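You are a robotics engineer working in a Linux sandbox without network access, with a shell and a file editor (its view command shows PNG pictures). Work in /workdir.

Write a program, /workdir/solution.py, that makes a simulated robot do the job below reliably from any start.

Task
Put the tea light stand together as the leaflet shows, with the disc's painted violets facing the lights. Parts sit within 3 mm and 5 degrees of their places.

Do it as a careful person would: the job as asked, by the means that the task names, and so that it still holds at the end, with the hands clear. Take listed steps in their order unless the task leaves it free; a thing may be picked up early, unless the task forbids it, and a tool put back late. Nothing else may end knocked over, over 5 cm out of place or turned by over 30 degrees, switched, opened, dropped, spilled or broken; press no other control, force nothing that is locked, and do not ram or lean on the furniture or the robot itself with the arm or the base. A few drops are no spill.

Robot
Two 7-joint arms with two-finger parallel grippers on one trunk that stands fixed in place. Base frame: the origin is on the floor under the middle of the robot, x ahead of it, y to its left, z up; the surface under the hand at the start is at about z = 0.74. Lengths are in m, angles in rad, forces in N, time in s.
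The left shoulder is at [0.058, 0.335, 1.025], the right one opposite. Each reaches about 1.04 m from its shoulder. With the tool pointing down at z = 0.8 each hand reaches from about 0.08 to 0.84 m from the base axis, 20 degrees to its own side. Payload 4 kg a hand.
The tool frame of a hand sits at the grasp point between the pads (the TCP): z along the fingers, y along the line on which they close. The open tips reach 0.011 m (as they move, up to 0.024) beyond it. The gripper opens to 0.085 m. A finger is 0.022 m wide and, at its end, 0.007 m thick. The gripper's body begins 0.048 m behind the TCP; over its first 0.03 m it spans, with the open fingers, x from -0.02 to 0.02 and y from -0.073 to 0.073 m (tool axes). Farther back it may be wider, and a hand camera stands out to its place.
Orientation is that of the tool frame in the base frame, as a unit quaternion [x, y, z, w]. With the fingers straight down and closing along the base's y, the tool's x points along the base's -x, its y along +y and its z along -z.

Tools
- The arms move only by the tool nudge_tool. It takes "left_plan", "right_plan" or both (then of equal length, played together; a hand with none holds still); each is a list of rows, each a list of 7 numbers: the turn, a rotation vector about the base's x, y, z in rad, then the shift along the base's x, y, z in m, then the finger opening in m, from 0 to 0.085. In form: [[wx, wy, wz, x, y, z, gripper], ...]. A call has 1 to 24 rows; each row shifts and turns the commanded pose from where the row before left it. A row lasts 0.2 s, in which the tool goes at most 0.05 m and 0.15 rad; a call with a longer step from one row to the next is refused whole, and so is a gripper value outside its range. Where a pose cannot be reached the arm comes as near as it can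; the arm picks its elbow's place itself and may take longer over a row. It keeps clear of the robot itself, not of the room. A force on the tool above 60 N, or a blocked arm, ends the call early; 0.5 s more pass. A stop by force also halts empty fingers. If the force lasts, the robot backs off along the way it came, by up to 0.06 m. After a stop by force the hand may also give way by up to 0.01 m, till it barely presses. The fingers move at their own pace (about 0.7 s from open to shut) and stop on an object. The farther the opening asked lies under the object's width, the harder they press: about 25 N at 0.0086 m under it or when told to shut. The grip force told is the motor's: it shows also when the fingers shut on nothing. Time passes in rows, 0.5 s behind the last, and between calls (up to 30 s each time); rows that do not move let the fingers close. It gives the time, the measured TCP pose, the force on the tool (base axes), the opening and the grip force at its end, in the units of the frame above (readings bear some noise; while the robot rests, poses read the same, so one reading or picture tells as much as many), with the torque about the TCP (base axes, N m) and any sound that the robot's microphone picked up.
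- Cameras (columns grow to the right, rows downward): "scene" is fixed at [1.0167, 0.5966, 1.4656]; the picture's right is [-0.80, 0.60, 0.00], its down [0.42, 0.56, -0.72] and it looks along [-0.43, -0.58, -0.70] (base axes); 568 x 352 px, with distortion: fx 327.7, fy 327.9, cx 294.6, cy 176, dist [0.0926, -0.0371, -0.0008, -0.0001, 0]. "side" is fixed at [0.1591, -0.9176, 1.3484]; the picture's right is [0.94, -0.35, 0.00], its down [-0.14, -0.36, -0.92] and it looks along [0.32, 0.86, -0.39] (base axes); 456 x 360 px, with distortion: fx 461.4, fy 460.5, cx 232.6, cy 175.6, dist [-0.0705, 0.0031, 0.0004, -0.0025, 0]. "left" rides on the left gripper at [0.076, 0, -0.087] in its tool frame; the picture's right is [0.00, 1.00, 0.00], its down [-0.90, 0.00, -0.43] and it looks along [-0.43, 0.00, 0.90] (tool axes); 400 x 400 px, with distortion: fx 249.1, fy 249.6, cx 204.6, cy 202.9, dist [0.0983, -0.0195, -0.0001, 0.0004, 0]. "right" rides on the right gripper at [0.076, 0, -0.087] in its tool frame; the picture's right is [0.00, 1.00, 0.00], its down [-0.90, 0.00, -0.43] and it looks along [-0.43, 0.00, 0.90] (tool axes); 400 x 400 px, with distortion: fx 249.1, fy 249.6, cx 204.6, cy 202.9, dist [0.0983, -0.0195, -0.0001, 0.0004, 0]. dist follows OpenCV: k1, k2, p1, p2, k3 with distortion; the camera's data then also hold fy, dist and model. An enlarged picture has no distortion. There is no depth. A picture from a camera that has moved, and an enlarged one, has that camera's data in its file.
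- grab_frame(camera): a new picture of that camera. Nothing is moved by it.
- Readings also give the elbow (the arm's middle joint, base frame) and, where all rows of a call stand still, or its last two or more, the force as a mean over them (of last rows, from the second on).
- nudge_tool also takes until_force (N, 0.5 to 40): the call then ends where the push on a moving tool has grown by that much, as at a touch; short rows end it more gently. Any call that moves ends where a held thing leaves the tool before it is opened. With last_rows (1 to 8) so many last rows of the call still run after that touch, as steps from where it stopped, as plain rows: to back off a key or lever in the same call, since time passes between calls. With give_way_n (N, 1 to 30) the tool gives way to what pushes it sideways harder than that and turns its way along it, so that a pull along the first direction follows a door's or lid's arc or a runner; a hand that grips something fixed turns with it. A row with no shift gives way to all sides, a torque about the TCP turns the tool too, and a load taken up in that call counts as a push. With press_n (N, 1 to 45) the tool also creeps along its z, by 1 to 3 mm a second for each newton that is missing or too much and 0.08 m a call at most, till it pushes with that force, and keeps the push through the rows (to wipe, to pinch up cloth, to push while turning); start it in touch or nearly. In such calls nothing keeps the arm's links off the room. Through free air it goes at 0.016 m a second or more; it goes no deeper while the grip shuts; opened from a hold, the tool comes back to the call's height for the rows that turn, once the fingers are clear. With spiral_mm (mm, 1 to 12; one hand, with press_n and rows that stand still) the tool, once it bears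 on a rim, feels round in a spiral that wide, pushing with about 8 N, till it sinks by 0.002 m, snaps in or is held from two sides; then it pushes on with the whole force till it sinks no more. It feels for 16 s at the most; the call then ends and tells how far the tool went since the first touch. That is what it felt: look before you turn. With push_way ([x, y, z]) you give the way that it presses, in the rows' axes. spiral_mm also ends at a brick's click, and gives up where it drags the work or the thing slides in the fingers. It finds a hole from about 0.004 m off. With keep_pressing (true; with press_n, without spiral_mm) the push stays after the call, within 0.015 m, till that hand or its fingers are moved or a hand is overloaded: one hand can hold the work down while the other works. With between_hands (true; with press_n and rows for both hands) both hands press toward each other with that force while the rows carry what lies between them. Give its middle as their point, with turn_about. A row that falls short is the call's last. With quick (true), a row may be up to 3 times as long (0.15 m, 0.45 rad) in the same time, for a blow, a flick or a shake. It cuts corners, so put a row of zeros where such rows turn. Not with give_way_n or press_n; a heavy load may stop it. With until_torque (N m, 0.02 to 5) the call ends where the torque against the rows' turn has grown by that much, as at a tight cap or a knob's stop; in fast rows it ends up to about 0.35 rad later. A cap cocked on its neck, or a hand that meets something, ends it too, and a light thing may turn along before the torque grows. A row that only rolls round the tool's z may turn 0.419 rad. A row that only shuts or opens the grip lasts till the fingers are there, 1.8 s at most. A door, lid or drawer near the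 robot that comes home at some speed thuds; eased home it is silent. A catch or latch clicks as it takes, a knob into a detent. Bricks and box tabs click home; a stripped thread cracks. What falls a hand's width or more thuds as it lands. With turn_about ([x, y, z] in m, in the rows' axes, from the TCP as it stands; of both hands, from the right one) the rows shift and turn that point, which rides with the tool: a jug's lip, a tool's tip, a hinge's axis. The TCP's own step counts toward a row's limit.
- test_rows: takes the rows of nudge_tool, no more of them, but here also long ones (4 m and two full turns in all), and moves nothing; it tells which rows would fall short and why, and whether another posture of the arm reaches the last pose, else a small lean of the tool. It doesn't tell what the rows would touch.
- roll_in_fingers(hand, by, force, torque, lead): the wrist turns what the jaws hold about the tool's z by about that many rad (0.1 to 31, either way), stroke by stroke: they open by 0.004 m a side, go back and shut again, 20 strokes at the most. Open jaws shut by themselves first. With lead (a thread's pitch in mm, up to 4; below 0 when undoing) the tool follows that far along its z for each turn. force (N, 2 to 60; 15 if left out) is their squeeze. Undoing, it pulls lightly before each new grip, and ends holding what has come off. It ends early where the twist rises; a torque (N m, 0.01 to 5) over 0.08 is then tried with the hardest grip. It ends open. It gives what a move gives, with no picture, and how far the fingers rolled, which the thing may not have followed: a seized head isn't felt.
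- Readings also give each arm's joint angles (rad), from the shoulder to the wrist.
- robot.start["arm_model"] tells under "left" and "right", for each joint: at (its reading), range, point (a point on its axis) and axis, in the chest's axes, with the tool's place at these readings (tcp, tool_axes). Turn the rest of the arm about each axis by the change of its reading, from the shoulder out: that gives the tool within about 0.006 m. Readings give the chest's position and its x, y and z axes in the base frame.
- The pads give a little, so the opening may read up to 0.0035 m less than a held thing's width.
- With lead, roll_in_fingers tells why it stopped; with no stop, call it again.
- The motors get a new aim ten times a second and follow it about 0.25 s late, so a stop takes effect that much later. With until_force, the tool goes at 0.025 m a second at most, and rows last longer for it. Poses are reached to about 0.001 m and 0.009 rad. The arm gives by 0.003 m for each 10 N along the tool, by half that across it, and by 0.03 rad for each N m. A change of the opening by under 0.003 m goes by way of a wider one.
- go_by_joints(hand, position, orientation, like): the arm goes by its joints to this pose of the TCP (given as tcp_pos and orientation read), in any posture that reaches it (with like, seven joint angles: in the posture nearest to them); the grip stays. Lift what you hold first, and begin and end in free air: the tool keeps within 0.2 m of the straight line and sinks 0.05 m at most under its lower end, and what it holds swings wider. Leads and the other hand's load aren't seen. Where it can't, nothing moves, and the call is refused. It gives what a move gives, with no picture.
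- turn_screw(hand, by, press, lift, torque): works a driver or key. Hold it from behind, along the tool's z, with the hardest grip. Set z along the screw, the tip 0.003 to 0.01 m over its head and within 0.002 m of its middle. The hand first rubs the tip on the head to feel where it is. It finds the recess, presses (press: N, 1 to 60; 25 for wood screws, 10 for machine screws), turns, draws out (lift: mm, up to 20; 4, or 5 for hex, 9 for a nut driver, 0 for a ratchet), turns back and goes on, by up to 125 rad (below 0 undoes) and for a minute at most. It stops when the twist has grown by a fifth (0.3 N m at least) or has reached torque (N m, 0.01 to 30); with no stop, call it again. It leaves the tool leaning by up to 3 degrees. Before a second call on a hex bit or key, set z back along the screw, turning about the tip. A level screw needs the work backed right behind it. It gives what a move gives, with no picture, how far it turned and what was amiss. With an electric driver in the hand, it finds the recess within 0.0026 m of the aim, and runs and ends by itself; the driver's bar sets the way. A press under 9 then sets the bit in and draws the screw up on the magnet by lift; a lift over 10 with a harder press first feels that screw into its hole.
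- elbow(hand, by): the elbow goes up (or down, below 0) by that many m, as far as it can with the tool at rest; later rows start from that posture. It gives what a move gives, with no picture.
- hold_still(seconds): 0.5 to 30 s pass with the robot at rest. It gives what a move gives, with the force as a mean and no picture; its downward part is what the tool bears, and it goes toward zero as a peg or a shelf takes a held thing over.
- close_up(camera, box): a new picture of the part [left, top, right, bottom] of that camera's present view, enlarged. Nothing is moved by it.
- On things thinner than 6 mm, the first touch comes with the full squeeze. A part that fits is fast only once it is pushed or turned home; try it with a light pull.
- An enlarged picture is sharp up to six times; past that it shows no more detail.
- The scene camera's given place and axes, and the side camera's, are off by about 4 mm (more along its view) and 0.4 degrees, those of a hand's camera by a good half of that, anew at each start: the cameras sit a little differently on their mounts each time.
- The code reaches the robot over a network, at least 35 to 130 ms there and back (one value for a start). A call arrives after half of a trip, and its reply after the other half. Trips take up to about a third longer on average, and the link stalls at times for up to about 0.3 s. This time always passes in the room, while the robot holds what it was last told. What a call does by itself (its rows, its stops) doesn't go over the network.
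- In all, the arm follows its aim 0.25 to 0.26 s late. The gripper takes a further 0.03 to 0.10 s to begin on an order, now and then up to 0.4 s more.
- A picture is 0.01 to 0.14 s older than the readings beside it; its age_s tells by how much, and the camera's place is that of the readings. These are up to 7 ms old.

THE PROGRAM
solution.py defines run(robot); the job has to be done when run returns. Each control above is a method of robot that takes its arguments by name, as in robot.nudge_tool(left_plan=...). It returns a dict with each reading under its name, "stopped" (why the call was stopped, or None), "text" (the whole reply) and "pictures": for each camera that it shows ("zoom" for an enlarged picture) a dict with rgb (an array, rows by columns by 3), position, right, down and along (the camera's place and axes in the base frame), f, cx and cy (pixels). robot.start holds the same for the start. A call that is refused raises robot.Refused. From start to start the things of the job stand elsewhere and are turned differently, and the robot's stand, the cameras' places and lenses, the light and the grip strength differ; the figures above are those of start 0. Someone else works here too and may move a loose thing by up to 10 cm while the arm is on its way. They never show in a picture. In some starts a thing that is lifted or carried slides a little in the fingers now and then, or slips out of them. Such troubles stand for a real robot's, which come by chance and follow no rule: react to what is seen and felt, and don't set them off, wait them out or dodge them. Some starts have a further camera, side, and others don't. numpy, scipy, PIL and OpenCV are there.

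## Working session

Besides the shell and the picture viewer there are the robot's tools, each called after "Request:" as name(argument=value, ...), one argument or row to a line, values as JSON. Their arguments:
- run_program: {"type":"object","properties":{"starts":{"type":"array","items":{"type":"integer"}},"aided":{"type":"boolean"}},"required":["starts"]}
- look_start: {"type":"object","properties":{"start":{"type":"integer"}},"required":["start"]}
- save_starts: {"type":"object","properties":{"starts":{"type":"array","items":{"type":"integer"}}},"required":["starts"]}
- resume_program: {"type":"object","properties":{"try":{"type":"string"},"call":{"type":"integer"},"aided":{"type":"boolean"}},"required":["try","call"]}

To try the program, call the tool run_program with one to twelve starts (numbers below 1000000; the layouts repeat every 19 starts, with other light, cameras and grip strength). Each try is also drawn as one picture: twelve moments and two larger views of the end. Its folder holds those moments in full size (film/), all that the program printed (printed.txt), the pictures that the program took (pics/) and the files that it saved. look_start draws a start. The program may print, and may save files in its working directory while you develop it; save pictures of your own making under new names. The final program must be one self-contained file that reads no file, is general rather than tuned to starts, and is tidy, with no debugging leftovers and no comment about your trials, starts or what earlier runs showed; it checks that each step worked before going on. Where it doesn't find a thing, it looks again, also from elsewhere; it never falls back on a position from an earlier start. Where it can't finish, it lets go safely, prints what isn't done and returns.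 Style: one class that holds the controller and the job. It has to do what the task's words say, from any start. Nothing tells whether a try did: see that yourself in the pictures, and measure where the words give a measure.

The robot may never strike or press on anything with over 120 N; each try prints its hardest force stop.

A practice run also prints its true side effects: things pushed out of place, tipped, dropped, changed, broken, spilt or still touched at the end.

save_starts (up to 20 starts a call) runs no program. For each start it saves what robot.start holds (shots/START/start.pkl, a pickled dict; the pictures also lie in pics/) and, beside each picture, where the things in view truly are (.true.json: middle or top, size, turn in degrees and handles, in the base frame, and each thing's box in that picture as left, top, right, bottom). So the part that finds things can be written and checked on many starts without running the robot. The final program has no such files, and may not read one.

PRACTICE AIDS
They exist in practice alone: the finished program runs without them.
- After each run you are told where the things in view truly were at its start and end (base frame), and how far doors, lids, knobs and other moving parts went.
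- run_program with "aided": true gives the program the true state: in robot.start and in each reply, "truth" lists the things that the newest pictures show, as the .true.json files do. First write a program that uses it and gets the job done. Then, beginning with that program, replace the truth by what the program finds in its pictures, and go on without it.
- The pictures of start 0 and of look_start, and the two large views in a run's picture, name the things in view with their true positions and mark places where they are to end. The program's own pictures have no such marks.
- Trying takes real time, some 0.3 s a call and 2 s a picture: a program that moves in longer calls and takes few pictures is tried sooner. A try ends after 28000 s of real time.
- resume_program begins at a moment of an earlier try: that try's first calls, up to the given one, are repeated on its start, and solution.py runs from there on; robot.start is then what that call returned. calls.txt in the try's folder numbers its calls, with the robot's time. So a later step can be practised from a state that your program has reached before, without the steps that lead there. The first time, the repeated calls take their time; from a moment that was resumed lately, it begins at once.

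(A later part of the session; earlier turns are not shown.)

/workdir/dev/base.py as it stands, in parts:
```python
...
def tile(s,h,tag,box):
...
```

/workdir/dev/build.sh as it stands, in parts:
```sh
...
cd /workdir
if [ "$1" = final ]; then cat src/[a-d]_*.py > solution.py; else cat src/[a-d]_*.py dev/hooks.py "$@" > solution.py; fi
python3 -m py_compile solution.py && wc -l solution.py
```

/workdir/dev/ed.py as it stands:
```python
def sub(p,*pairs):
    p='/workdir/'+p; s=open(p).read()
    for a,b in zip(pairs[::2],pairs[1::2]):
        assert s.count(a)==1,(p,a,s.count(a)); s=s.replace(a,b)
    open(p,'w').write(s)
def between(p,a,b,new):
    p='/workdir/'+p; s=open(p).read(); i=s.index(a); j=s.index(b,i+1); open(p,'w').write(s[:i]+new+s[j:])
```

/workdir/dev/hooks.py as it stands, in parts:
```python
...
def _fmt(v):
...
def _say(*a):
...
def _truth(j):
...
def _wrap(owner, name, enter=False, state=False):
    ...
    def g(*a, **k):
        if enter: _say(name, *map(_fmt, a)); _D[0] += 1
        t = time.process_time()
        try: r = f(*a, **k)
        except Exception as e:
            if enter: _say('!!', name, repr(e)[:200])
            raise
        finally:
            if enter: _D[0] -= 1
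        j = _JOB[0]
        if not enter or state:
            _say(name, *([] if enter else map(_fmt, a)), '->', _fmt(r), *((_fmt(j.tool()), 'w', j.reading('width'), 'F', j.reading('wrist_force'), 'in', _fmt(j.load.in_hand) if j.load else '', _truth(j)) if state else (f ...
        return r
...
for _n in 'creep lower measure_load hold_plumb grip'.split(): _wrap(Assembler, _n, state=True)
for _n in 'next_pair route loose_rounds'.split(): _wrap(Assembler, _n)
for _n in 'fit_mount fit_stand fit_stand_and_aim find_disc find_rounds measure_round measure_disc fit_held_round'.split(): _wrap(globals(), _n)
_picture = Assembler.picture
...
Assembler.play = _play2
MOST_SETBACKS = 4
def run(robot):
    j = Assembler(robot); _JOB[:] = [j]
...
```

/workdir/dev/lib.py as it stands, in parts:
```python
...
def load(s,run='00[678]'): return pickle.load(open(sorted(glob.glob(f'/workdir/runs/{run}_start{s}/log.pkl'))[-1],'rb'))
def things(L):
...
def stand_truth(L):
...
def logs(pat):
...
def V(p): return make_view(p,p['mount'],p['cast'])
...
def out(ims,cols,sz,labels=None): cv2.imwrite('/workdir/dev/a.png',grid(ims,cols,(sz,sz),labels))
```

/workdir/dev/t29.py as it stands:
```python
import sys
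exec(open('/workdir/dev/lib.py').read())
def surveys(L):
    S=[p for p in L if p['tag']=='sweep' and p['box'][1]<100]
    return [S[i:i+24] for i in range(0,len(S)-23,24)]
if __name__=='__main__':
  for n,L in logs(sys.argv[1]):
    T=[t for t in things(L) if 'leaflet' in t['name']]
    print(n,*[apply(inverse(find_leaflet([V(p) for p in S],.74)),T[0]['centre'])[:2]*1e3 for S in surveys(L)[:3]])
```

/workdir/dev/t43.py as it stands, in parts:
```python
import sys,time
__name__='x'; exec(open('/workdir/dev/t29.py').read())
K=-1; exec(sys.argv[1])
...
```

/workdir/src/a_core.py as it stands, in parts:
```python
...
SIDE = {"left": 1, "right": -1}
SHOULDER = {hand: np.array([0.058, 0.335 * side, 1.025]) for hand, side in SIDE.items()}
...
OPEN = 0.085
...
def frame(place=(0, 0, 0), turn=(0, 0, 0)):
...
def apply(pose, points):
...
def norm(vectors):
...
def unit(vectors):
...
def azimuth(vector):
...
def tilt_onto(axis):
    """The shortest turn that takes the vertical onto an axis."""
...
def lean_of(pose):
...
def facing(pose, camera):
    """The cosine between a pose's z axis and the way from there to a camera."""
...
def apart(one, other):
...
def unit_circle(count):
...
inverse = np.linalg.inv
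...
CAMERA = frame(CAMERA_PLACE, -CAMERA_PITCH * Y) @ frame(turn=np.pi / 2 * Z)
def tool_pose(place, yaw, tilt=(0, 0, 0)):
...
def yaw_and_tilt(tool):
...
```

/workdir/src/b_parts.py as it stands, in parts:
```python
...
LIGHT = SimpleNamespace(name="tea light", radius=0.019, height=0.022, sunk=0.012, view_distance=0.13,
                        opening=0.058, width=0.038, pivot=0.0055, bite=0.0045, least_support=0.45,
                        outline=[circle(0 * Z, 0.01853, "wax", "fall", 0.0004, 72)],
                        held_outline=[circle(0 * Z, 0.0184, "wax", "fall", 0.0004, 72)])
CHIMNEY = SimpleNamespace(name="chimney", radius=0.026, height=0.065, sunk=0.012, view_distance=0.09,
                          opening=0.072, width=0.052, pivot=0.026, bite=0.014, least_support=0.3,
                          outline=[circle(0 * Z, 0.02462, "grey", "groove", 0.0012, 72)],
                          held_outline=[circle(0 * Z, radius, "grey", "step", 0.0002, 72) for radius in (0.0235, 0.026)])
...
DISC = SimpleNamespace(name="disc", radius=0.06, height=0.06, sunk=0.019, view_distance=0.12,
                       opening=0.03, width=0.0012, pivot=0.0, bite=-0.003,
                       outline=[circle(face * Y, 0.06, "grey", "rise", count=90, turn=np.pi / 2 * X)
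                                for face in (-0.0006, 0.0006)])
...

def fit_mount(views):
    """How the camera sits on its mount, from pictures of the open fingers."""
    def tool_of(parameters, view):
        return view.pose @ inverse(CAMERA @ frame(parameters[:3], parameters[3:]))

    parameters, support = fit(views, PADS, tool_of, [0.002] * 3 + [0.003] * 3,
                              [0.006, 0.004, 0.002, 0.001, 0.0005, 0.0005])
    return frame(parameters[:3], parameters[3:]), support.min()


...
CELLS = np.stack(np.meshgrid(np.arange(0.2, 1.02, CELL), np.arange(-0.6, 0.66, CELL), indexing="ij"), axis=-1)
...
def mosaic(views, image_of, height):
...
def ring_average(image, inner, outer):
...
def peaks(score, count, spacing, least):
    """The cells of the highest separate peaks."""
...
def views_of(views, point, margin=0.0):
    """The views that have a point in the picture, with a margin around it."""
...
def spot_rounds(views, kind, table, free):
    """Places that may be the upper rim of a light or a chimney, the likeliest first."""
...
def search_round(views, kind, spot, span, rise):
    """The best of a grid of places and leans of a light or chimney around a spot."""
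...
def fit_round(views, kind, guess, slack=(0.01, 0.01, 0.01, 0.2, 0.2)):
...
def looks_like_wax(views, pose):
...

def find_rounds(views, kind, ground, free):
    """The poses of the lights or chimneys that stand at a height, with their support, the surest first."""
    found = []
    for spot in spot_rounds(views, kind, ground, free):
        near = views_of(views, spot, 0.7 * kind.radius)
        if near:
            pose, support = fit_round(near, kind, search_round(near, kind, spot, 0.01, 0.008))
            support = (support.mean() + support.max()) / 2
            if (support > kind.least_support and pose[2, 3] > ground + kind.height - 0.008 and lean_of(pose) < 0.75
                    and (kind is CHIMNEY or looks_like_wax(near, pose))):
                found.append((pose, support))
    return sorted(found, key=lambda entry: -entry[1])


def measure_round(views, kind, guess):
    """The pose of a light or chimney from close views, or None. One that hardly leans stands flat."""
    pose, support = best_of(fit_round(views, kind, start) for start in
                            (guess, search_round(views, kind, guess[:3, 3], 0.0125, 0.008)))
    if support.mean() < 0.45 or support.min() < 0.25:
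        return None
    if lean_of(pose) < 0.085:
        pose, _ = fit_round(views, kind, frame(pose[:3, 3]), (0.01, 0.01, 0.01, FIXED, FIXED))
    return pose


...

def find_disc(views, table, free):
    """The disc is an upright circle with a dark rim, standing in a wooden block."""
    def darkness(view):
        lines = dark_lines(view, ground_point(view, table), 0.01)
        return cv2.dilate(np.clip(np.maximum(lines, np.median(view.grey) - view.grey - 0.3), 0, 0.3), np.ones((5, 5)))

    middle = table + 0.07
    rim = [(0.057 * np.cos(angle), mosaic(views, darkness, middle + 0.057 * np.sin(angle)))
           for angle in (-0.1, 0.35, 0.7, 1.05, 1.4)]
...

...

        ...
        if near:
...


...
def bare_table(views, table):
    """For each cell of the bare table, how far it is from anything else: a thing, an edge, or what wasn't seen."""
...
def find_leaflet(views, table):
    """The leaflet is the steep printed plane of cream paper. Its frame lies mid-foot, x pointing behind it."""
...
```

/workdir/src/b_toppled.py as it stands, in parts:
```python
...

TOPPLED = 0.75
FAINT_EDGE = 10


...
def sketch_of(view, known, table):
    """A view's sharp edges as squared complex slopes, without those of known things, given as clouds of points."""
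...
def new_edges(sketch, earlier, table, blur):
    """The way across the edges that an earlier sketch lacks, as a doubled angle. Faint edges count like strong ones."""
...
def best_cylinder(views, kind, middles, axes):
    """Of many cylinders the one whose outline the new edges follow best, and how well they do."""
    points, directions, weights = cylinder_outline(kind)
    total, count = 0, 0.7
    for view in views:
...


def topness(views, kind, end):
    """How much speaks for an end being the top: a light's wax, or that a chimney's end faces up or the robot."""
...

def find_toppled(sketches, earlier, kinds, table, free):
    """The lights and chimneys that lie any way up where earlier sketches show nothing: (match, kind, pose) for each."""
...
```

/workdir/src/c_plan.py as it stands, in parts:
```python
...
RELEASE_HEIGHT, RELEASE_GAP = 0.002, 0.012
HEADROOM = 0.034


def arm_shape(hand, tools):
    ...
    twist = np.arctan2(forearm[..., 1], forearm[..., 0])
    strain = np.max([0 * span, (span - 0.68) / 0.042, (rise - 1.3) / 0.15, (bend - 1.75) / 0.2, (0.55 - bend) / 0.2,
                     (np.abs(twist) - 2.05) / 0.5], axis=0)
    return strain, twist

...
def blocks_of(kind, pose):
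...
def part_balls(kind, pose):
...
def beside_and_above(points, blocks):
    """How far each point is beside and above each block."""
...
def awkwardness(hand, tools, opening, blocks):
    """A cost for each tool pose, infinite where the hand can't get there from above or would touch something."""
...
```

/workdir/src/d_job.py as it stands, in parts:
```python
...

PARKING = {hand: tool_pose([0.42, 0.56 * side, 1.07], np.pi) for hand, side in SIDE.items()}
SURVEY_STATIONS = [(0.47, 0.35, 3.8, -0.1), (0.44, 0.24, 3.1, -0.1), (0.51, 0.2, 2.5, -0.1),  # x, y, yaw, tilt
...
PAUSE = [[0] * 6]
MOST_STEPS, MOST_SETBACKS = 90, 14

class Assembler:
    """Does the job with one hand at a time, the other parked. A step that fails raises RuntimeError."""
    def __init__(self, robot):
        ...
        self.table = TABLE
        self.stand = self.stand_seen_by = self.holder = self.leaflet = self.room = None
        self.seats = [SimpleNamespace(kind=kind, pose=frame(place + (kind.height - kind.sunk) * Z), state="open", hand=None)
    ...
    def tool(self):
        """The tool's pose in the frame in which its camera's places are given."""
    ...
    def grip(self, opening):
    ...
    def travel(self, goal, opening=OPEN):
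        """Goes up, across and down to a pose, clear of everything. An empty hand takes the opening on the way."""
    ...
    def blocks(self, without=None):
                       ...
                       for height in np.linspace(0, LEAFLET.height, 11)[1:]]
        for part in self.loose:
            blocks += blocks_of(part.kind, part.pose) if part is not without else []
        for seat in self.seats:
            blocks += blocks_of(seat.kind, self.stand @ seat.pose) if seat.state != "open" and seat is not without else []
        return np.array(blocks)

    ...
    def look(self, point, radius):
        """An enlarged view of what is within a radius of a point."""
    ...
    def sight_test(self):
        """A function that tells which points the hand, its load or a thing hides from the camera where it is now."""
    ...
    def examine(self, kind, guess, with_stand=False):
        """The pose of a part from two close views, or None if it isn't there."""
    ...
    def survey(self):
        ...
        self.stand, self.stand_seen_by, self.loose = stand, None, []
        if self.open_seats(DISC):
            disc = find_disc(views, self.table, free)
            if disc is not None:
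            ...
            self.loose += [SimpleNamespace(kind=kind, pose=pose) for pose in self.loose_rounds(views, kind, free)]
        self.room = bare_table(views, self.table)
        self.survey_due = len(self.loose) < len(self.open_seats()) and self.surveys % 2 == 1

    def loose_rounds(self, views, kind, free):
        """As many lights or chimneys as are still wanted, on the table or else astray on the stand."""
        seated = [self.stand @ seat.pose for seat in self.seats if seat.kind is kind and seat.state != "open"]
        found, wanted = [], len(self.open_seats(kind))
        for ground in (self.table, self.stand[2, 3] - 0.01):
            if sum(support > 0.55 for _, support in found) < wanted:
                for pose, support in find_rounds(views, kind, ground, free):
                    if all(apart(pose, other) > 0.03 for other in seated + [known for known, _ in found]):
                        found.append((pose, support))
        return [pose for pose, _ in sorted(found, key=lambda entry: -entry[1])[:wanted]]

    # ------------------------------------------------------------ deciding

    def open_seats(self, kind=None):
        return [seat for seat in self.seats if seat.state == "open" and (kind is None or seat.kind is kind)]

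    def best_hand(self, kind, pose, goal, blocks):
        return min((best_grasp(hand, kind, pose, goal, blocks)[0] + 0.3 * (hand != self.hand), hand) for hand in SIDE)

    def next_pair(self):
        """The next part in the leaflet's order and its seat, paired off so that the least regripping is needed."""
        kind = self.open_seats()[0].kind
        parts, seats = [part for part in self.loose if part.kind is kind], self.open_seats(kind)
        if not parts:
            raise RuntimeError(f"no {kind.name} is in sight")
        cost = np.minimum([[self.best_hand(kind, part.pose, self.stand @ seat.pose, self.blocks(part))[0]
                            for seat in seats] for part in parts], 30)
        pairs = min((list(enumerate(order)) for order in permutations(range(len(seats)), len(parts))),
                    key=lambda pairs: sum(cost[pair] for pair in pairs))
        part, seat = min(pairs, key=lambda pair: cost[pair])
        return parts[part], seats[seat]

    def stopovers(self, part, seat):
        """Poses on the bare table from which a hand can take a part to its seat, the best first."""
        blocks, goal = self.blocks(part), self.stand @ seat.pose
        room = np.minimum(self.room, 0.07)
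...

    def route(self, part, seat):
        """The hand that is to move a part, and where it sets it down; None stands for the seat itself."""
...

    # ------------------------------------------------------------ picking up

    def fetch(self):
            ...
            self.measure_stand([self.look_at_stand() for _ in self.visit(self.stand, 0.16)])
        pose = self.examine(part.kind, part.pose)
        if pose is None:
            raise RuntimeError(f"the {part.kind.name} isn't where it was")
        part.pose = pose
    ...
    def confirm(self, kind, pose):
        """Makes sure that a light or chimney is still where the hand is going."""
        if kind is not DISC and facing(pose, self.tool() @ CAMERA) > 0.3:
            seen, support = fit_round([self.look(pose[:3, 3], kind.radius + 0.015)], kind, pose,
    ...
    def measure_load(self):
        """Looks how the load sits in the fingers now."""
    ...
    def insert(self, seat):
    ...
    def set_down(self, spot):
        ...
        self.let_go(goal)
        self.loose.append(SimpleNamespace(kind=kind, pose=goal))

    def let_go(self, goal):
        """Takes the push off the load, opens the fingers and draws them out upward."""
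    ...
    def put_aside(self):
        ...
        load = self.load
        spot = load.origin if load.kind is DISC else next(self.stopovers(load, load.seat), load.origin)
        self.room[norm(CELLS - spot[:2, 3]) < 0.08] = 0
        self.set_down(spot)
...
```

```bash
cd /workdir && cat > /tmp/e.py <<'E'
import sys; sys.path.insert(0,'/workdir/dev')
from ed import *
s=open('src/b_toppled.py').read(); s=s[:s.index('def find_toppled(')]+'''def find_toppled(sketches, earlier, kind, table, free):
    """Poses and support of lights or chimneys that lie any way up where earlier sketches show nothing."""
    coarse, fine = ([new_edges(*pair, table, blur) for pair in zip(sketches, earlier)] for blur in (0.001, 0.0004))
    clutter = ring_average(mosaic(coarse, lambda view: np.hypot(view.cos, view.sin), table + 0.025), 0, 0.035)
    steps, ways = np.arange(-0.028, 0.03, 0.004), np.array([*unit_circle(24)[:12], Z])
    offsets = np.array(list(product(steps, steps, (-0.008, 0, 0.009, 0.02, 0.03))))
    jitter = np.random.default_rng(0).normal(size=(2, 2000, 3)) * np.linspace(0, 1, 2000)[:, None] ** 0.3
    for cell in peaks(clutter * free, 8, 0.04, 0.04):
        spot = np.append(CELLS[cell], table + kind.radius)
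        middles, axes = np.repeat(spot + offsets, len(ways), axis=0), np.tile(ways, (len(offsets), 1))
        for views, spread in ((coarse, 1), (coarse, 0.5), (coarse, 0.3), (fine, 0.1), (fine, 0)):
            middle, axis, match = best_cylinder(views_of(views, spot), kind, middles, axes)
            middles, axes = middle + 0.005 * spread * jitter[0], unit(axis + 0.35 * spread * jitter[1])
        if match > 0.22:
            ends = [frame(middle + kind.height / 2 * way, tilt_onto(way)) for way in (axis, -axis)]
            yield max(ends, key=lambda end: topness(views_of(fine, spot), kind, end)), match + 0.3
'''
open('src/b_toppled.py','w').write(s)
sub('src/b_toppled.py','total, count = 0, 0.7','total, count = np.zeros(len(middles)), np.full(len(middles), 0.7)',
'TOPPLED = 0.75\nFAINT_EDGE = 10\n','FAINT_EDGE = 10\n')
sub('src/b_parts.py','''def fit_mount(views):''','''def is_toppled(kind, pose):
    return kind is not DISC and lean_of(pose) > 0.75


def fit_mount(views):''','least_support=0.3,','least_support=0.45,')
between('src/b_parts.py','def find_rounds(','def measure_round(','''def find_rounds(views, kind, ground, free):
    """Poses and support of lights or chimneys that stand at about a height."""
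    for spot in spot_rounds(views, kind, ground, free):
        near = views_of(views, spot, 0.7 * kind.radius)
        if near:
            pose, support = fit_round(near, kind, search_round(near, kind, spot, 0.01, 0.008))
            support *= [facing(pose, view.pose) > 0.25 for view in near]
            support = (support.mean() + support.max()) / 2
            if (support > 0.45 and pose[2, 3] > ground + kind.height - 0.008 and not is_toppled(kind, pose)
                    and (kind is CHIMNEY or looks_like_wax(near, pose))):
                yield pose, support


''')
sub('src/b_parts.py','bite=0.0045, least_support=0.45,','bite=0.0045,','bite=0.014, least_support=0.45,','bite=0.014,')
sub('src/c_plan.py','''    strain = np.max([0 * span, (span - 0.68) / 0.042, (rise - 1.3) / 0.15, (bend - 1.75) / 0.2, (0.55 - bend) / 0.2,
                     (np.abs(twist) - 2.05) / 0.5], axis=0)
''','''    leftmost = np.maximum(tools[..., 1, 3], (wrist + SHOULDER[hand])[..., 1] + 0.4 * (1 + tools[..., 2, 2]))
    strain = np.max([0 * span, (span - 0.68) / 0.042, (rise - 1.3) / 0.15, (bend - 1.75) / 0.2, (0.55 - bend) / 0.2,
                     (np.abs(twist) - 2.05) / 0.5, 1 + (leftmost - LEFTMOST) / 0.06], axis=0)
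''','HEADROOM = 0.034\n','HEADROOM = 0.034\nLEFTMOST = 0.51  # farther out, the hand or the elbow would come near the wall beside the table\n')
sub('src/d_job.py','PARKING = {hand: tool_pose([0.42, 0.56 * side, 1.07], np.pi) for hand, side in SIDE.items()}',
'PARKING = {"left": tool_pose([0.43, LEFTMOST, 1.07], np.pi), "right": tool_pose([0.42, -0.56, 1.07], np.pi)}',
'self.leaflet = self.room = None','self.leaflet = self.room = self.first_sketches = None',
'MOST_STEPS, MOST','SURE = 0.6\nMOST_STEPS, MOST')
between('src/d_job.py','        if self.open_seats(DISC):\n            disc =','    # ------------------------------------------------------------ deciding','''        self.room = bare_table(views, self.table)
        self.find_parts(views, free)
        self.survey_due = len(self.loose) < len(self.open_seats()) and self.surveys % 2 == 1

    def find_parts(self, views, free):
        """Looks for the wanted parts on the table, then astray on the stand, then fallen over."""
        disc = find_disc(views, self.table, free) if self.open_seats(DISC) else None
        if disc is not None:
            self.note(DISC, [(disc, 1)])
            self.holder = self.holder if apart(disc, self.stand) < 0.09 else disc
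        for kind, ground in product((LIGHT, CHIMNEY), (self.table, self.stand[2, 3] - 0.01)):
            if self.lacks(kind):
                self.note(kind, find_rounds(views, kind, ground, free))
        known = [(part.kind, part.pose) for part in self.loose if part.support > SURE]
        known += self.seated() + ([] if self.holder is None else [(DISC, self.holder)])
        sketches = [sketch_of(view, [part_balls(*thing)[:, :3] for thing in known], self.table) for view in views]
        free = free & (norm(CELLS - self.stand[:2, 3]) < 0.55) & (np.abs(CELLS[..., 0] - 0.58) < 0.3)
        for kind in (LIGHT, CHIMNEY):
            if self.first_sketches and self.lacks(kind):
                self.note(kind, find_toppled(sketches, self.first_sketches, kind, self.table, free))
        self.first_sketches = self.first_sketches or sketches

    def lacks(self, kind):
        return sum(part.kind is kind and part.support > SURE for part in self.loose) < len(self.open_seats(kind))

    def note(self, kind, sightings):
        """Adds sightings to the loose parts of a kind, and keeps the surest separate ones, as many as are wanted."""
        parts = [part for part in self.loose if part.kind is kind]
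        parts += [SimpleNamespace(kind=kind, pose=pose, support=support) for pose, support in sightings]
        middle, kept = frame(-kind.height / 2 * Z), []
        taken = [pose for other, pose in self.seated() if other is kind]
        for part in sorted(parts, key=lambda part: -part.support):
            if all(apart(part.pose @ middle, pose @ middle) > 1.5 * kind.radius for pose in taken):
                kept.append(part)
                taken.append(part.pose)
        self.loose = [part for part in self.loose if part.kind is not kind] + kept[:len(self.open_seats(kind))]

''')
sub('src/d_job.py','''    def best_hand(self''','''    def seated(self, without=None):
        """The kind and pose of each part that has been put in."""
        return [(seat.kind, self.stand @ seat.pose) for seat in self.seats if seat.state != "open" and seat is not without]

    def best_hand(self''',
'''        for part in self.loose:
            blocks += blocks_of(part.kind, part.pose) if part is not without else []
        for seat in self.seats:
            blocks += blocks_of(seat.kind, self.stand @ seat.pose) if seat.state != "open" and seat is not without else []
''','''        for kind, pose in self.seated(without) + [(part.kind, part.pose) for part in self.loose if part is not without]:
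            blocks += blocks_of(kind, pose)
''')
between('src/d_job.py','    def route(','    # ------------------------------------------------------------ picking up','''    def on_its_side(self, part, spots):
        """Lying poses at some spots from which a hand can stand a part up there."""
        kind, blocks = part.kind, self.blocks(part)
        for spot, way in product(spots, unit_circle(8)):
            pose = frame([*spot[:2, 3], self.table + kind.radius] + kind.height / 2 * way, tilt_onto(way))
            if self.best_hand(kind, pose, spot, blocks)[0] < 8:
                yield pose

    def route(self, part, seat):
        """The hand that is to move a part, and where it sets it down; None stands for the seat itself.

        A toppled part is stood up on the table first, if need be after laying it down a better way.
        """
        kind, blocks, goal = part.kind, self.blocks(part), self.stand @ seat.pose
        cost, hand = self.best_hand(kind, part.pose, goal, blocks)
        if cost < np.inf and not is_toppled(kind, part.pose):
            return hand, None
        upright = [] if kind is DISC else list(islice(self.stopovers(part, seat), 16))
        for spots in (upright, self.on_its_side(part, upright[:6] if is_toppled(kind, part.pose) else [])):
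            options = [(cost + 4 * apart(spot, goal), hand, spot) for spot in spots
                       for cost, hand in [self.best_hand(kind, part.pose, spot, blocks)] if cost < np.inf]
            if options:
                return min(options, key=lambda option: option[0])[1:]
        raise RuntimeError(f"no hand can get at the {kind.name}")

''')
sub('src/d_job.py','        pose = self.examine(part.kind, part.pose)\n        if pose is None:\n            raise RuntimeError(f"the {part','        pose = part.pose if is_toppled(part.kind, part.pose) else self.examine(part.kind, part.pose)\n        if pose is None:\n            raise RuntimeError(f"the {part',
'''        """Makes sure that a light or chimney is still where the hand is going."""
        if kind is not DISC and facing(''','''        """Makes sure that a standing light or chimney is still where the hand is going."""
        if kind is not DISC and not is_toppled(kind, pose) and facing(''',
'''        self.loose.append(SimpleNamespace(kind=kind, pose=goal))
''','''        self.loose.append(SimpleNamespace(kind=kind, pose=goal))
        self.survey_due |= is_toppled(kind, goal)  # it may roll
''',
'''        spot = load.origin if load.kind is DISC else next(self.stopovers(load, load.seat), load.origin)
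''','''        goes_back = load.kind is DISC or is_toppled(load.kind, load.origin)
        spot = load.origin if goes_back else next(self.stopovers(load, load.seat), load.origin)
''')
sub('dev/hooks.py',"'next_pair route loose_rounds'","'next_pair route'",' find_disc find_rounds ',' find_disc ',
'MOST_SETBACKS = 4\n','''_note = Assembler.note
def _note2(self, kind, sightings):
    t = time.process_time(); sightings = sorted(sightings, key=lambda s: -s[1]); _note(self, kind, sightings)
    _say('note', kind.name, _fmt(sightings), '=>', _fmt([p.pose for p in self.loose if p.kind is kind]), f'{time.process_time() - t:.1f}s')
Assembler.note = _note2
MOST_SETBACKS = 5
''','''    finally:
        for q in _LOG:''','''    finally:
        if 'hardest' in j.readings['text']: print(j.readings['text'][j.readings['text'].index('hardest'):][:70])
        for q in _LOG:''')
E
python3 /tmp/e.py
cat > dev/x3.py <<'E'

_DROPS = {}
_deliver = Assembler.deliver
def _deliver2(self):
    kind = self.load.kind
    rng = np.random.default_rng(int(self.stand[0, 3] * 1e7) + len(_LOG))
    if kind is DISC or kind.name in _DROPS or (len(self.open_seats(kind)) == 2 and rng.random() < .5):
        return _deliver(self)
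    _DROPS[kind.name] = 1
    start = self.tool(); goal = self.stand @ self.load.seat.pose
    place = start[:3, 3] + rng.uniform(.3, .95) * (goal - start)[:3, 3]
    place[2] = self.table + .075 + kind.height / 2
    yaw = yaw_and_tilt(start)[0]
    tools = np.array([tool_pose(place, yaw, .8 * w) for w in unit_circle(8)])
    cost = awkwardness(self.hand, tools, OPEN, self.blocks())
    if cost.min() == np.inf:
        del _DROPS[kind.name]
        return _deliver(self)
    self.travel(tools[cost.argmin()])
    self.load = None; self.grip(OPEN); self.grip(OPEN)
    _say('DROPPED', _truth(self))
    raise RuntimeError('dropped on purpose ' + _truth(self))
Assembler.deliver = _deliver2
MOST_SETBACKS = 6
E
dev/build.sh dev/x3.py
```

```text
1667 solution.py
```

Request:
run_program(
  starts=[224,225,226,227],
  aided=true,
)

```text
start 224: the program ran to its end; ended at 656 s after 454 calls; force stops 0; side effects: none; picture: runs/021_start224/film.png
truly, at the start (base frame, m): tea light stand middle [0.627, 0.176, 0.755], turned 79.0 degrees; finished violet disc middle [0.656, 0.365, 0.81], turned -90.0 degrees; tea light middle [0.684, -0.265, 0.751], turned -134.0 degrees; glass chimney middle [0.681, -0.126, 0.781], turned 150.0 degrees; tea light middle [0.489, -0.099, 0.751], turned -75.0 degrees; glass chimney middle [0.523, 0.016, 0.772], turned 64.0 degrees; violet disc holder middle [0.658, 0.365, 0.756], turned -90.0 degrees; tea light board middle [0.663, -0.1, 0.744], turned -90.0 degrees; tea light leaflet middle [0.903, 0.187, 0.873], turned -92.0 degrees
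truly, at the end (base frame, m): tea light stand middle [0.625, 0.179, 0.755], turned 77.0 degrees; finished violet disc middle [0.586, 0.19, 0.811], turned 77.0 degrees; tea light middle [0.656, 0.229, 0.769], turned 159.0 degrees; glass chimney middle [0.657, 0.229, 0.79], turned 61.0 degrees; tea light middle [0.632, 0.12, 0.769], turned -74.0 degrees; glass chimney middle [0.631, 0.12, 0.79], turned -162.0 degrees; brush box middle [0.62, -0.623, 0.75], turned 1.0 degrees; red tub middle [0.596, -0.697, 0.758], turned -87.0 degrees; violet disc holder middle [0.657, 0.365, 0.756], turned -90.0 degrees
Setback: dropped on purpose TRUE light [0.603, 0.15, 0.781] t0.
Setback: the tea light has been moved.
Setback: dropped on purpose TRUE light [0.632, 0.12, 0.769] t0.
The stand is assembled.

start 225: the program ran to its end; ended at 703 s after 518 calls; force stops 0; side effects: none; picture: runs/021_start225/film.png
truly, at the start (base frame, m): tea light stand middle [0.626, 0.049, 0.755], turned 16.0 degrees; finished violet disc middle [0.677, 0.291, 0.81], turned -63.0 degrees; tea light middle [0.57, 0.174, 0.751], turned -9.0 degrees; glass chimney middle [0.554, -0.095, 0.772], turned 153.0 degrees; tea light middle [0.684, -0.31, 0.751], turned 79.0 degrees; glass chimney middle [0.499, -0.182, 0.772], turned 116.0 degrees; violet disc holder middle [0.679, 0.292, 0.756], turned -63.0 degrees; tea light board middle [0.699, -0.155, 0.744], turned -90.0 degrees
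truly, at the end (base frame, m): tea light stand middle [0.626, 0.049, 0.755], turned 16.0 degrees; finished violet disc middle [0.618, 0.088, 0.811], turned 17.0 degrees; tea light middle [0.686, 0.045, 0.769], turned -14.0 degrees; glass chimney middle [0.578, 0.014, 0.79], turned 163.0 degrees; tea light middle [0.578, 0.015, 0.769], turned 121.0 degrees; glass chimney middle [1.122, -0.274, 0.765], turned 1.0 degrees; brush box middle [0.67, -0.673, 0.75], turned 1.0 degrees
Setback: dropped on purpose TRUE imney [0.578, 0.014, 0.79] t0.
Setback: no chimney is in sight.
Setback: the fingers missed the chimney.
Setback: no chimney is in sight.
Setback: no hand can get at the chimney.
Setback: the fingers missed the chimney.
Setback: no chimney is in sight.
Not in place: chimney.

start 226: the program ran to its end; ended at 692 s after 464 calls; force stops 0; side effects: none; picture: runs/021_start226/film.png
truly, at the start (base frame, m): tea light stand middle [0.522, 0.037, 0.755], turned -33.0 degrees; finished violet disc middle [0.564, 0.238, 0.81], turned -107.0 degrees; tea light middle [0.499, -0.333, 0.751], turned -128.0 degrees; glass chimney middle [0.391, -0.231, 0.772], turned -135.0 degrees; tea light middle [0.375, -0.14, 0.751], turned 148.0 degrees; glass chimney middle [0.69, -0.23, 0.772], turned 158.0 degrees; tea light board middle [0.563, -0.2, 0.744], turned -90.0 degrees; violet disc holder middle [0.566, 0.238, 0.756], turned -107.0 degrees; tea light leaflet middle [0.795, 0.125, 0.873], turned -92.0 degrees
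truly, at the end (base frame, m): tea light stand middle [0.522, 0.037, 0.755], turned -33.0 degrees; finished violet disc middle [0.546, 0.069, 0.811], turned -33.0 degrees; tea light middle [0.558, -0.011, 0.769], turned -100.0 degrees; glass chimney middle [0.464, 0.051, 0.79], turned -107.0 degrees; tea light middle [0.465, 0.051, 0.769], turned 165.0 degrees; glass chimney middle [0.668, -0.027, 0.766], turned 12.0 degrees; brush box middle [0.52, -0.723, 0.75], turned 1.0 degrees; red tub middle [0.496, -0.796, 0.758], turned -87.0 degrees; violet disc holder middle [0.566, 0.238, 0.756], turned -107.0 degrees
Setback: dropped on purpose TRUE light [0.403, -0.126, 0.751] t0.
Setback: dropped on purpose TRUE imney [0.668, -0.027, 0.766] t90.
Setback: no hand can get at the chimney.
Setback: no hand can get at the chimney.
Setback: no hand can get at the chimney.
Setback: no hand can get at the chimney.
Setback: no hand can get at the chimney.
Not in place: chimney.

start 227: the program ran to its end; ended at 676 s after 509 calls; force stops 0; side effects: none; picture: runs/021_start227/film.png
truly, at the start (base frame, m): tea light stand middle [0.552, 0.153, 0.755], turned -84.0 degrees; finished violet disc middle [0.573, 0.352, 0.81], turned -90.0 degrees; tea light middle [0.56, -0.003, 0.758], turned -34.0 degrees; glass chimney middle [0.397, 0.152, 0.772], turned 125.0 degrees; tea light middle [0.691, -0.254, 0.751], turned -59.0 degrees; glass chimney middle [0.391, 0.003, 0.772], turned -92.0 degrees; violet disc holder middle [0.575, 0.352, 0.756], turned -90.0 degrees; tea light board middle [0.563, -0.1, 0.744], turned -90.0 degrees; tea light leaflet middle [0.796, 0.155, 0.873], turned -91.0 degrees
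truly, at the end (base frame, m): tea light stand middle [0.551, 0.153, 0.755], turned -85.0 degrees; finished violet disc middle [0.591, 0.159, 0.811], turned -85.0 degrees; tea light middle [0.554, 0.165, 0.781], turned -32.0 degrees; glass chimney middle [0.397, 0.152, 0.772], turned 125.0 degrees; tea light middle [0.536, 0.096, 0.769], turned -33.0 degrees; glass chimney middle [0.391, 0.003, 0.772], turned -92.0 degrees; brush box middle [0.52, -0.623, 0.75], turned 1.0 degrees; red tub middle [0.496, -0.696, 0.758], turned -87.0 degrees; violet disc holder middle [0.574, 0.352, 0.756], turned -90.0 degrees
Setback: dropped on purpose TRUE light [0.554, 0.165, 0.781] t0.
Setback: the tea light has been moved.
Setback: the tea light has been moved.
Setback: the tea light has been moved.
Setback: the tea light has been moved.
Setback: the tea light has been moved.
Setback: the tea light has been moved.
Not in place: tea light, chimney, chimney.
```

```bash
cd /workdir && grep -A14 -m2 DROPPED runs/021_start226/trace.txt | grep -v travel | tail -1 | cut -c1-200; grep "note chimney" runs/021_start226/trace.txt | tail -3 | cut -c1-330; grep -v "travel\|note" runs/021_start227/trace.txt | grep -B5 -m1 "take_hold Runt" | cut -c1-280;  grep -v "travel\|note" runs/021_start224/trace.txt | grep -B4 -m1 "take_hold Runt" | cut -c1-280; grep "fit_stand" runs/021_start224/trace.txt | sed 's/ fit_stand.*-> (/ /' | cut -c1-60 | tr -s ' ' | tr '\n' ';'; grep "note chimney\|route" runs/021_start225/trace.txt | tail -9 | cut -c1-250
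```

```text
 389.1 #116 r  survey 
 664.2 #236 l    note chimney ((<[464.8  50.1 822.2] y0.2 t[2. 2.]> 0.7612)) => () 1.8s
 664.2 #236 l    note chimney ((<[464.1  51.5 824.7] y0.0 t[0.4 0.1]> 0.7795)) => () 1.9s
 664.2 #236 l    note chimney ((<[670.8 -58.9 774.2] y9.1 t[84.7 14.6]> 0.6211) (<[655.6   5.2 778.1] y11.5 t[-88.4 -18. ]> 0.5852) (<[663.3   3.7 765.2] y11.6 t[-86.7 -18.3]> 0.5827) (<[666.5   2.8 759.5] y12.4 t[-86.8 -19.4]> 0.5732) (<[660.6   6.9 767.6] y12.0 t[-86. -19.]> 0.5592)) => (<[670.8 -58.9 774.2] y9.1 t[84.7 14.6]>
 290.2 # 92 l    route  tea light<[552.8 166.4 791.8] y-0.1 t[0.3 1.7]> tea light<[-56. -20.  10.] y0.0 t[0. 0.]> -> (left None) 0.0s
 306.5 # 94 l    fit_stand_and_aim (v v) <[550.  153.7 770.1] y-84.8 t[-0. -0.]> 0.0000 -> (<[550.2 153.3 770.4] y-84.8 t[-0. -0.]> <[ 0.  0. -0.] y-0.0 t[ 0. -0.]> 0.8066) 0.3s
 312.9 # 96 l    measure_round (v v) tea light <[552.8 166.4 791.8] y-0.1 t[0.3 1.7]> -> <[552.6 166.1 792.3] y-0.0 t[0. 0.]> 0.1s
 312.9 # 96 l    take_hold  tea light<[-56. -20.  10.] y0.0 t[0. 0.]> <[552.6 166.1 792.3] y-0.0 t[0. 0.]> <[549.8 166.  804.8] y2.6 t[ 0.4 -9. ]>
 320.2 # 97 l      creep  (<[546.8 165.8 823.8] y2.6 t[ 0.4 -9. ]> <[549.8 166.  804.8] y2.6 t[ 0.4 -9. ]>) 0.0050 4 -> False <[548.3 165.9 803.7] y2.5 t[ 0.3 -8.8]> w 0.0579 F [0.4, 0.1, -0.5] in  TRUE light [0.554, 0.165, 0.781] t0
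 320.2 # 98 l      !! take_hold RuntimeError('the tea light has been moved')
 270.3 # 86 l    next_pair  -> (tea light<[ 683.  -265.6  764. ] y0.0 t[-0.7 -0.3]> tea light<[ 56. -20.  10.] y0.0 t[0. 0.]>) 0.0s
 270.3 # 86 l    route  tea light<[ 683.  -265.6  764. ] y0.0 t[-0.7 -0.3]> tea light<[ 56. -20.  10.] y0.0 t[0. 0.]> -> (left None) 0.1s
 278.6 # 88 l    measure_round (v v) tea light <[ 683.  -265.6  764. ] y0.0 t[-0.7 -0.3]> -> <[ 685.3 -266.   762.1] y-0.0 t[-0. -0.]> 0.0s
 278.6 # 88 l    take_hold  tea light<[ 56. -20.  10.] y0.0 t[0. 0.]> <[ 685.3 -266.   762.1] y-0.0 t[-0. -0.]> <[ 678.5 -257.7  774.3] y-50.9 t[-27.9 -22.7]>
 284.4 # 89 l      !! take_hold RuntimeError('the tea light has been moved')
 47.9 # 28 l <[666.3 168.2 770.5] y-101.2 t[0. 0.]> [0.4; 47.9 # 28 l <[627.7 175.8 770.2] y79.2 t[0. 0.]> arr(10; 67.9 # 30 l <[627.9 175.7 770.1] y79.2 t[0. 0.]> <[-0. ; 118.5 # 38 l <[628. 175.7 770.1] y79.1 t[0. 0.]> [0.9; 141.3 # 43 l <[627.9 175.6 770.2] y79.2 t[0. 0.]> <[ 0. ; 211.5 # 72 l <[664.1 167.8 770.4] y-103.0 t[-0. 0.]> [0; 211.5 # 72 l <[625.6 176.5 770.2] y77.6 t[ 0. -0.]> [0.2; 227.2 # 74 l <[625.9 176.4 769.9] y77.6 t[ 0. -0.]> <[ 0; 249.6 # 81 l <[625.7 176.3 769.9] y77.6 t[ 0. -0.]> [0; 270.3 # 86 l <[625.6 176.2 770.2] y77.7 t[ 0. -0.]> <[-0; 340.9 #115 l <[625.8 176.4 770.2] y77.7 t[ 0. -0.]> <[ 0; 365.0 #122 l <[626.2 176.9 770.2] y77.5 t[ 0. -0.]> [0; 386.9 #127 l <[625.7 176.6 770.5] y77.6 t[ 0. -0.]> <[-0; 479.4 #158 l <[625.7 178.3 770.3] y77.0 t[ 0. -0.]> <[ 0; 502.6 #165 l <[625.6 178.2 770.3] y77.2 t[ 0. -0.]> [0; 523.0 #170 l <[625.7 178. 770. ] y76.9 t[ 0. -0.]> <[ 0; 600.4 #180 l <[625.8 178. 770. ] y76.9 t[ 0. -0.]> [0; 619.0 #185 l <[625.8 178.1 769.9] y77.1 t[ 0. -0.]> <[ 0; 626.6 #189 l <[625.6 178.3 770.1] y77.1 t[ 0. -0.]>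 <[ 0; 653.1 #193 l <[625.7 178.5 770. ] y77.1 t[ 0. -0.]> <[ 0; 573.3 #205 l    note chimney ((<[577.4  13.9 825.9] y-0.0 t[ 0.1 -0. ]> 0.8821)) => () 1.6s
 573.3 #205 l    note chimney ((<[ 311.1 -312.   802. ] y0.3 t[-84.1  -0.4]> 0.5236) (<[ 320.8 -334.8  761.4] y0.4 t[88.4  0.6]> 0.5206)) => (<[ 311.1 -312.   802. ] y0.3 t[-84.1  -0.4]>) 6.6s
 573.3 #205 l    route  chimney<[ 311.1 -312.   802. ] y0.3 t[-84.1  -0.4]> chimney<[ 56. -20.  53.] y0.0 t[0. 0.]> -> (left <[582.  186.  805.2] y0.0 t[0. 0.]>) 1.0s
 638.2 #229 l    note chimney ((<[577.4  13.6 825.1] y-0.0 t[-0.3  0. ]> 0.8925)) => () 1.8s
 638.2 #229 l    note chimney ((<[577.4  13.6 825.1] y-0.0 t[-0.3  0. ]> 0.8925)) => () 1.7s
 638.2 #229 l    note chimney () => () 5.5s
 689.3 #253 l    note chimney ((<[577.3  13.3 825.2] y-0.0 t[-0.1 -0.3]> 0.8482)) => () 1.7s
 689.3 #253 l    note chimney ((<[575.9  13.3 829.2] y0.0 t[1.  1.7]> 0.7974)) => () 1.7s
 689.3 #253 l    note chimney () => () 5.4s
```

```bash
cd /workdir && cat > dev/t44.py <<'E'
exec(open('/workdir/dev/lib.py').read())
ims=[]
for run,idx in eval(sys.argv[1]):
    n,L=next(logs(run)); ims+=[L[i]['rgb'][:,:,::-1] for i in idx]
out(ims,len(ims),300)
E
python3 dev/t44.py "[('021_start227',[95,96,97]),('021_start224',[88])]"; cp dev/a.png /tmp/a.png; python3 - <<'E'
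import cv2,glob,numpy as np
a=cv2.imread('/tmp/a.png'); f=cv2.imread('/workdir/runs/021_start226/film.png')[600:,:640]
cv2.imwrite('/workdir/dev/a.png',np.hstack([a,cv2.resize(f,(480,300))]))
E
```

```text
(no output)
```

View /workdir/dev/a.png

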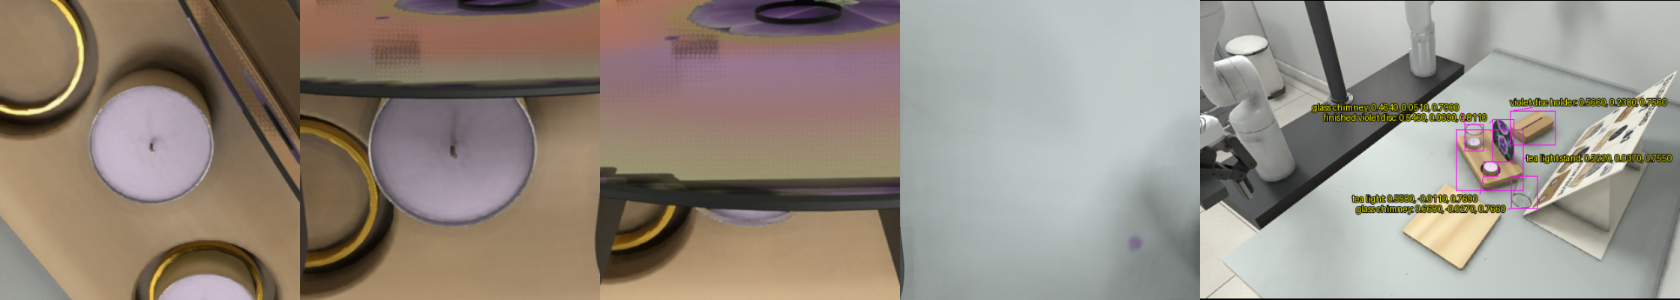

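```bash
cd /workdir && cat > /tmp/e.py <<'E'
import sys; sys.path.insert(0,'/workdir/dev')
from ed import *
between('src/d_job.py','    def confirm(','    def measure_load(','''    def confirm(self, kind, pose):
        """Makes sure that a standing light or chimney is still where the hand is going, if its rim is in sight."""
        if (kind is DISC or is_toppled(kind, pose) or facing(pose, self.tool() @ CAMERA) < 0.3
                or self.sight_test()(pose[None, :3, 3] + kind.radius * (lean_of(pose) + 0.1) * Z).any()):
            return
        view = self.look(pose[:3, 3], kind.radius + 0.015)
        seen, support = fit_round([view], kind, pose, (0.003, 0.003, 0.002, 0.03, 0.03))
        if support[0] < 0.35 or apart(seen, pose) > 0.005:
            raise RuntimeError(f"the {kind.name} has been moved")

''')
E
python3 /tmp/e.py
cat > dev/t45.py <<'E'
import sys,time,collections
__name__='x'; exec(open('/workdir/dev/t29.py').read())
def scenes():
    if not os.path.exists('/workdir/dev/scenes.pkl'):
        R=[]
        for pat in ('019*','020*','021*'):
          for n,L in logs(pat):
            S=surveys(L)[0]; views=[V(p) for p in S]; T=things(S); d=[t for t in T if t['name']=='finished violet disc'][0]
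            R.append((n,stand_truth(S),frame(d['centre'],np.radians(d['yaw'])*Z),find_leaflet(views,.74),bare_table(views,.74).astype(np.float16)))
        pickle.dump(R,open('/workdir/dev/scenes.pkl','wb'))
    for n,*s in pickle.load(open('/workdir/dev/scenes.pkl','rb')):
        j=Assembler(SimpleNamespace(start={})); j.stand,j.holder,j.leaflet,j.room=s; j.room=j.room.astype(float); j.seats[0].state='done'
        yield n,j
def solve(j,kind,pose):
    part=SimpleNamespace(kind=kind,pose=pose); j.loose=[part]; seat=j.seats[1 if kind is LIGHT else 3]; steps=''
    for _ in range(4):
        try: hand,spot=j.route(part,seat)
        except RuntimeError: return steps+'X'
        if spot is None: return steps+'ok'
        steps+='L' if is_toppled(kind,spot) else 'U'; part.pose=spot
    return steps
if sys.argv[1:]:
  rng=np.random.default_rng(int(sys.argv[1])); C=collections.Counter(); t0=time.time()
  for n,j in scenes():
    if n.endswith('226'): print(n,solve(j,CHIMNEY,frame([.6708,-.0589,.7742],np.radians([84.7,14.6,0]))),solve(j,CHIMNEY,frame([.675,-.0589,.766],np.radians([88,18,0]))),apply(inverse(j.leaflet),[.668,-.027,.766]))
    for kind,up in ((LIGHT,0),(CHIMNEY,0),(CHIMNEY,0),(LIGHT,-1)):
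        while 1:
            mid=np.array([*(j.stand[:2,3]+rng.uniform([-.2,-.35],[.22,.12])),.74+(kind.radius if up==0 else .011)]); a=rng.uniform(0,6.28)
            way=np.array([np.cos(a),np.sin(a),0]) if up==0 else unit(np.array([.01,0,-1]))
            if kind is CHIMNEY and way[0]>0: way=-way
            pose=frame(mid+kind.height/2*way,tilt_onto(way)); b,ab=beside_and_above(part_balls(kind,pose)[:,:3],j.blocks(j.loose[0] if j.loose else None)[1:])
            if b.min()>.007 and mid[0]>.34: break
        r=solve(j,kind,pose); C[kind.name,up,r]+=1
        if 'ok' not in r: print(n[-3:],kind.name,up,r,mid[:2],'az',round(np.degrees(azimuth(way))),'gap',round(1e3*b.min()-7),'blk',np.unravel_index(b.argmin(),b.shape)[1])
  print(sorted(C.items()),time.time()-t0)
E
python3 dev/t45.py 0
```

```text
021_start226 LUok X [-0.03 -0.15  0.03]
226 tea light 0 X [0.67 0.04] az -111 gap 1 blk 2
[(('chimney', 0, 'LUok'), 3), (('chimney', 0, 'Uok'), 37), (('tea light', -1, 'LUok'), 20), (('tea light', 0, 'LUok'), 7), (('tea light', 0, 'Uok'), 12), (('tea light', 0, 'X'), 1)] 253.71614336967468
```

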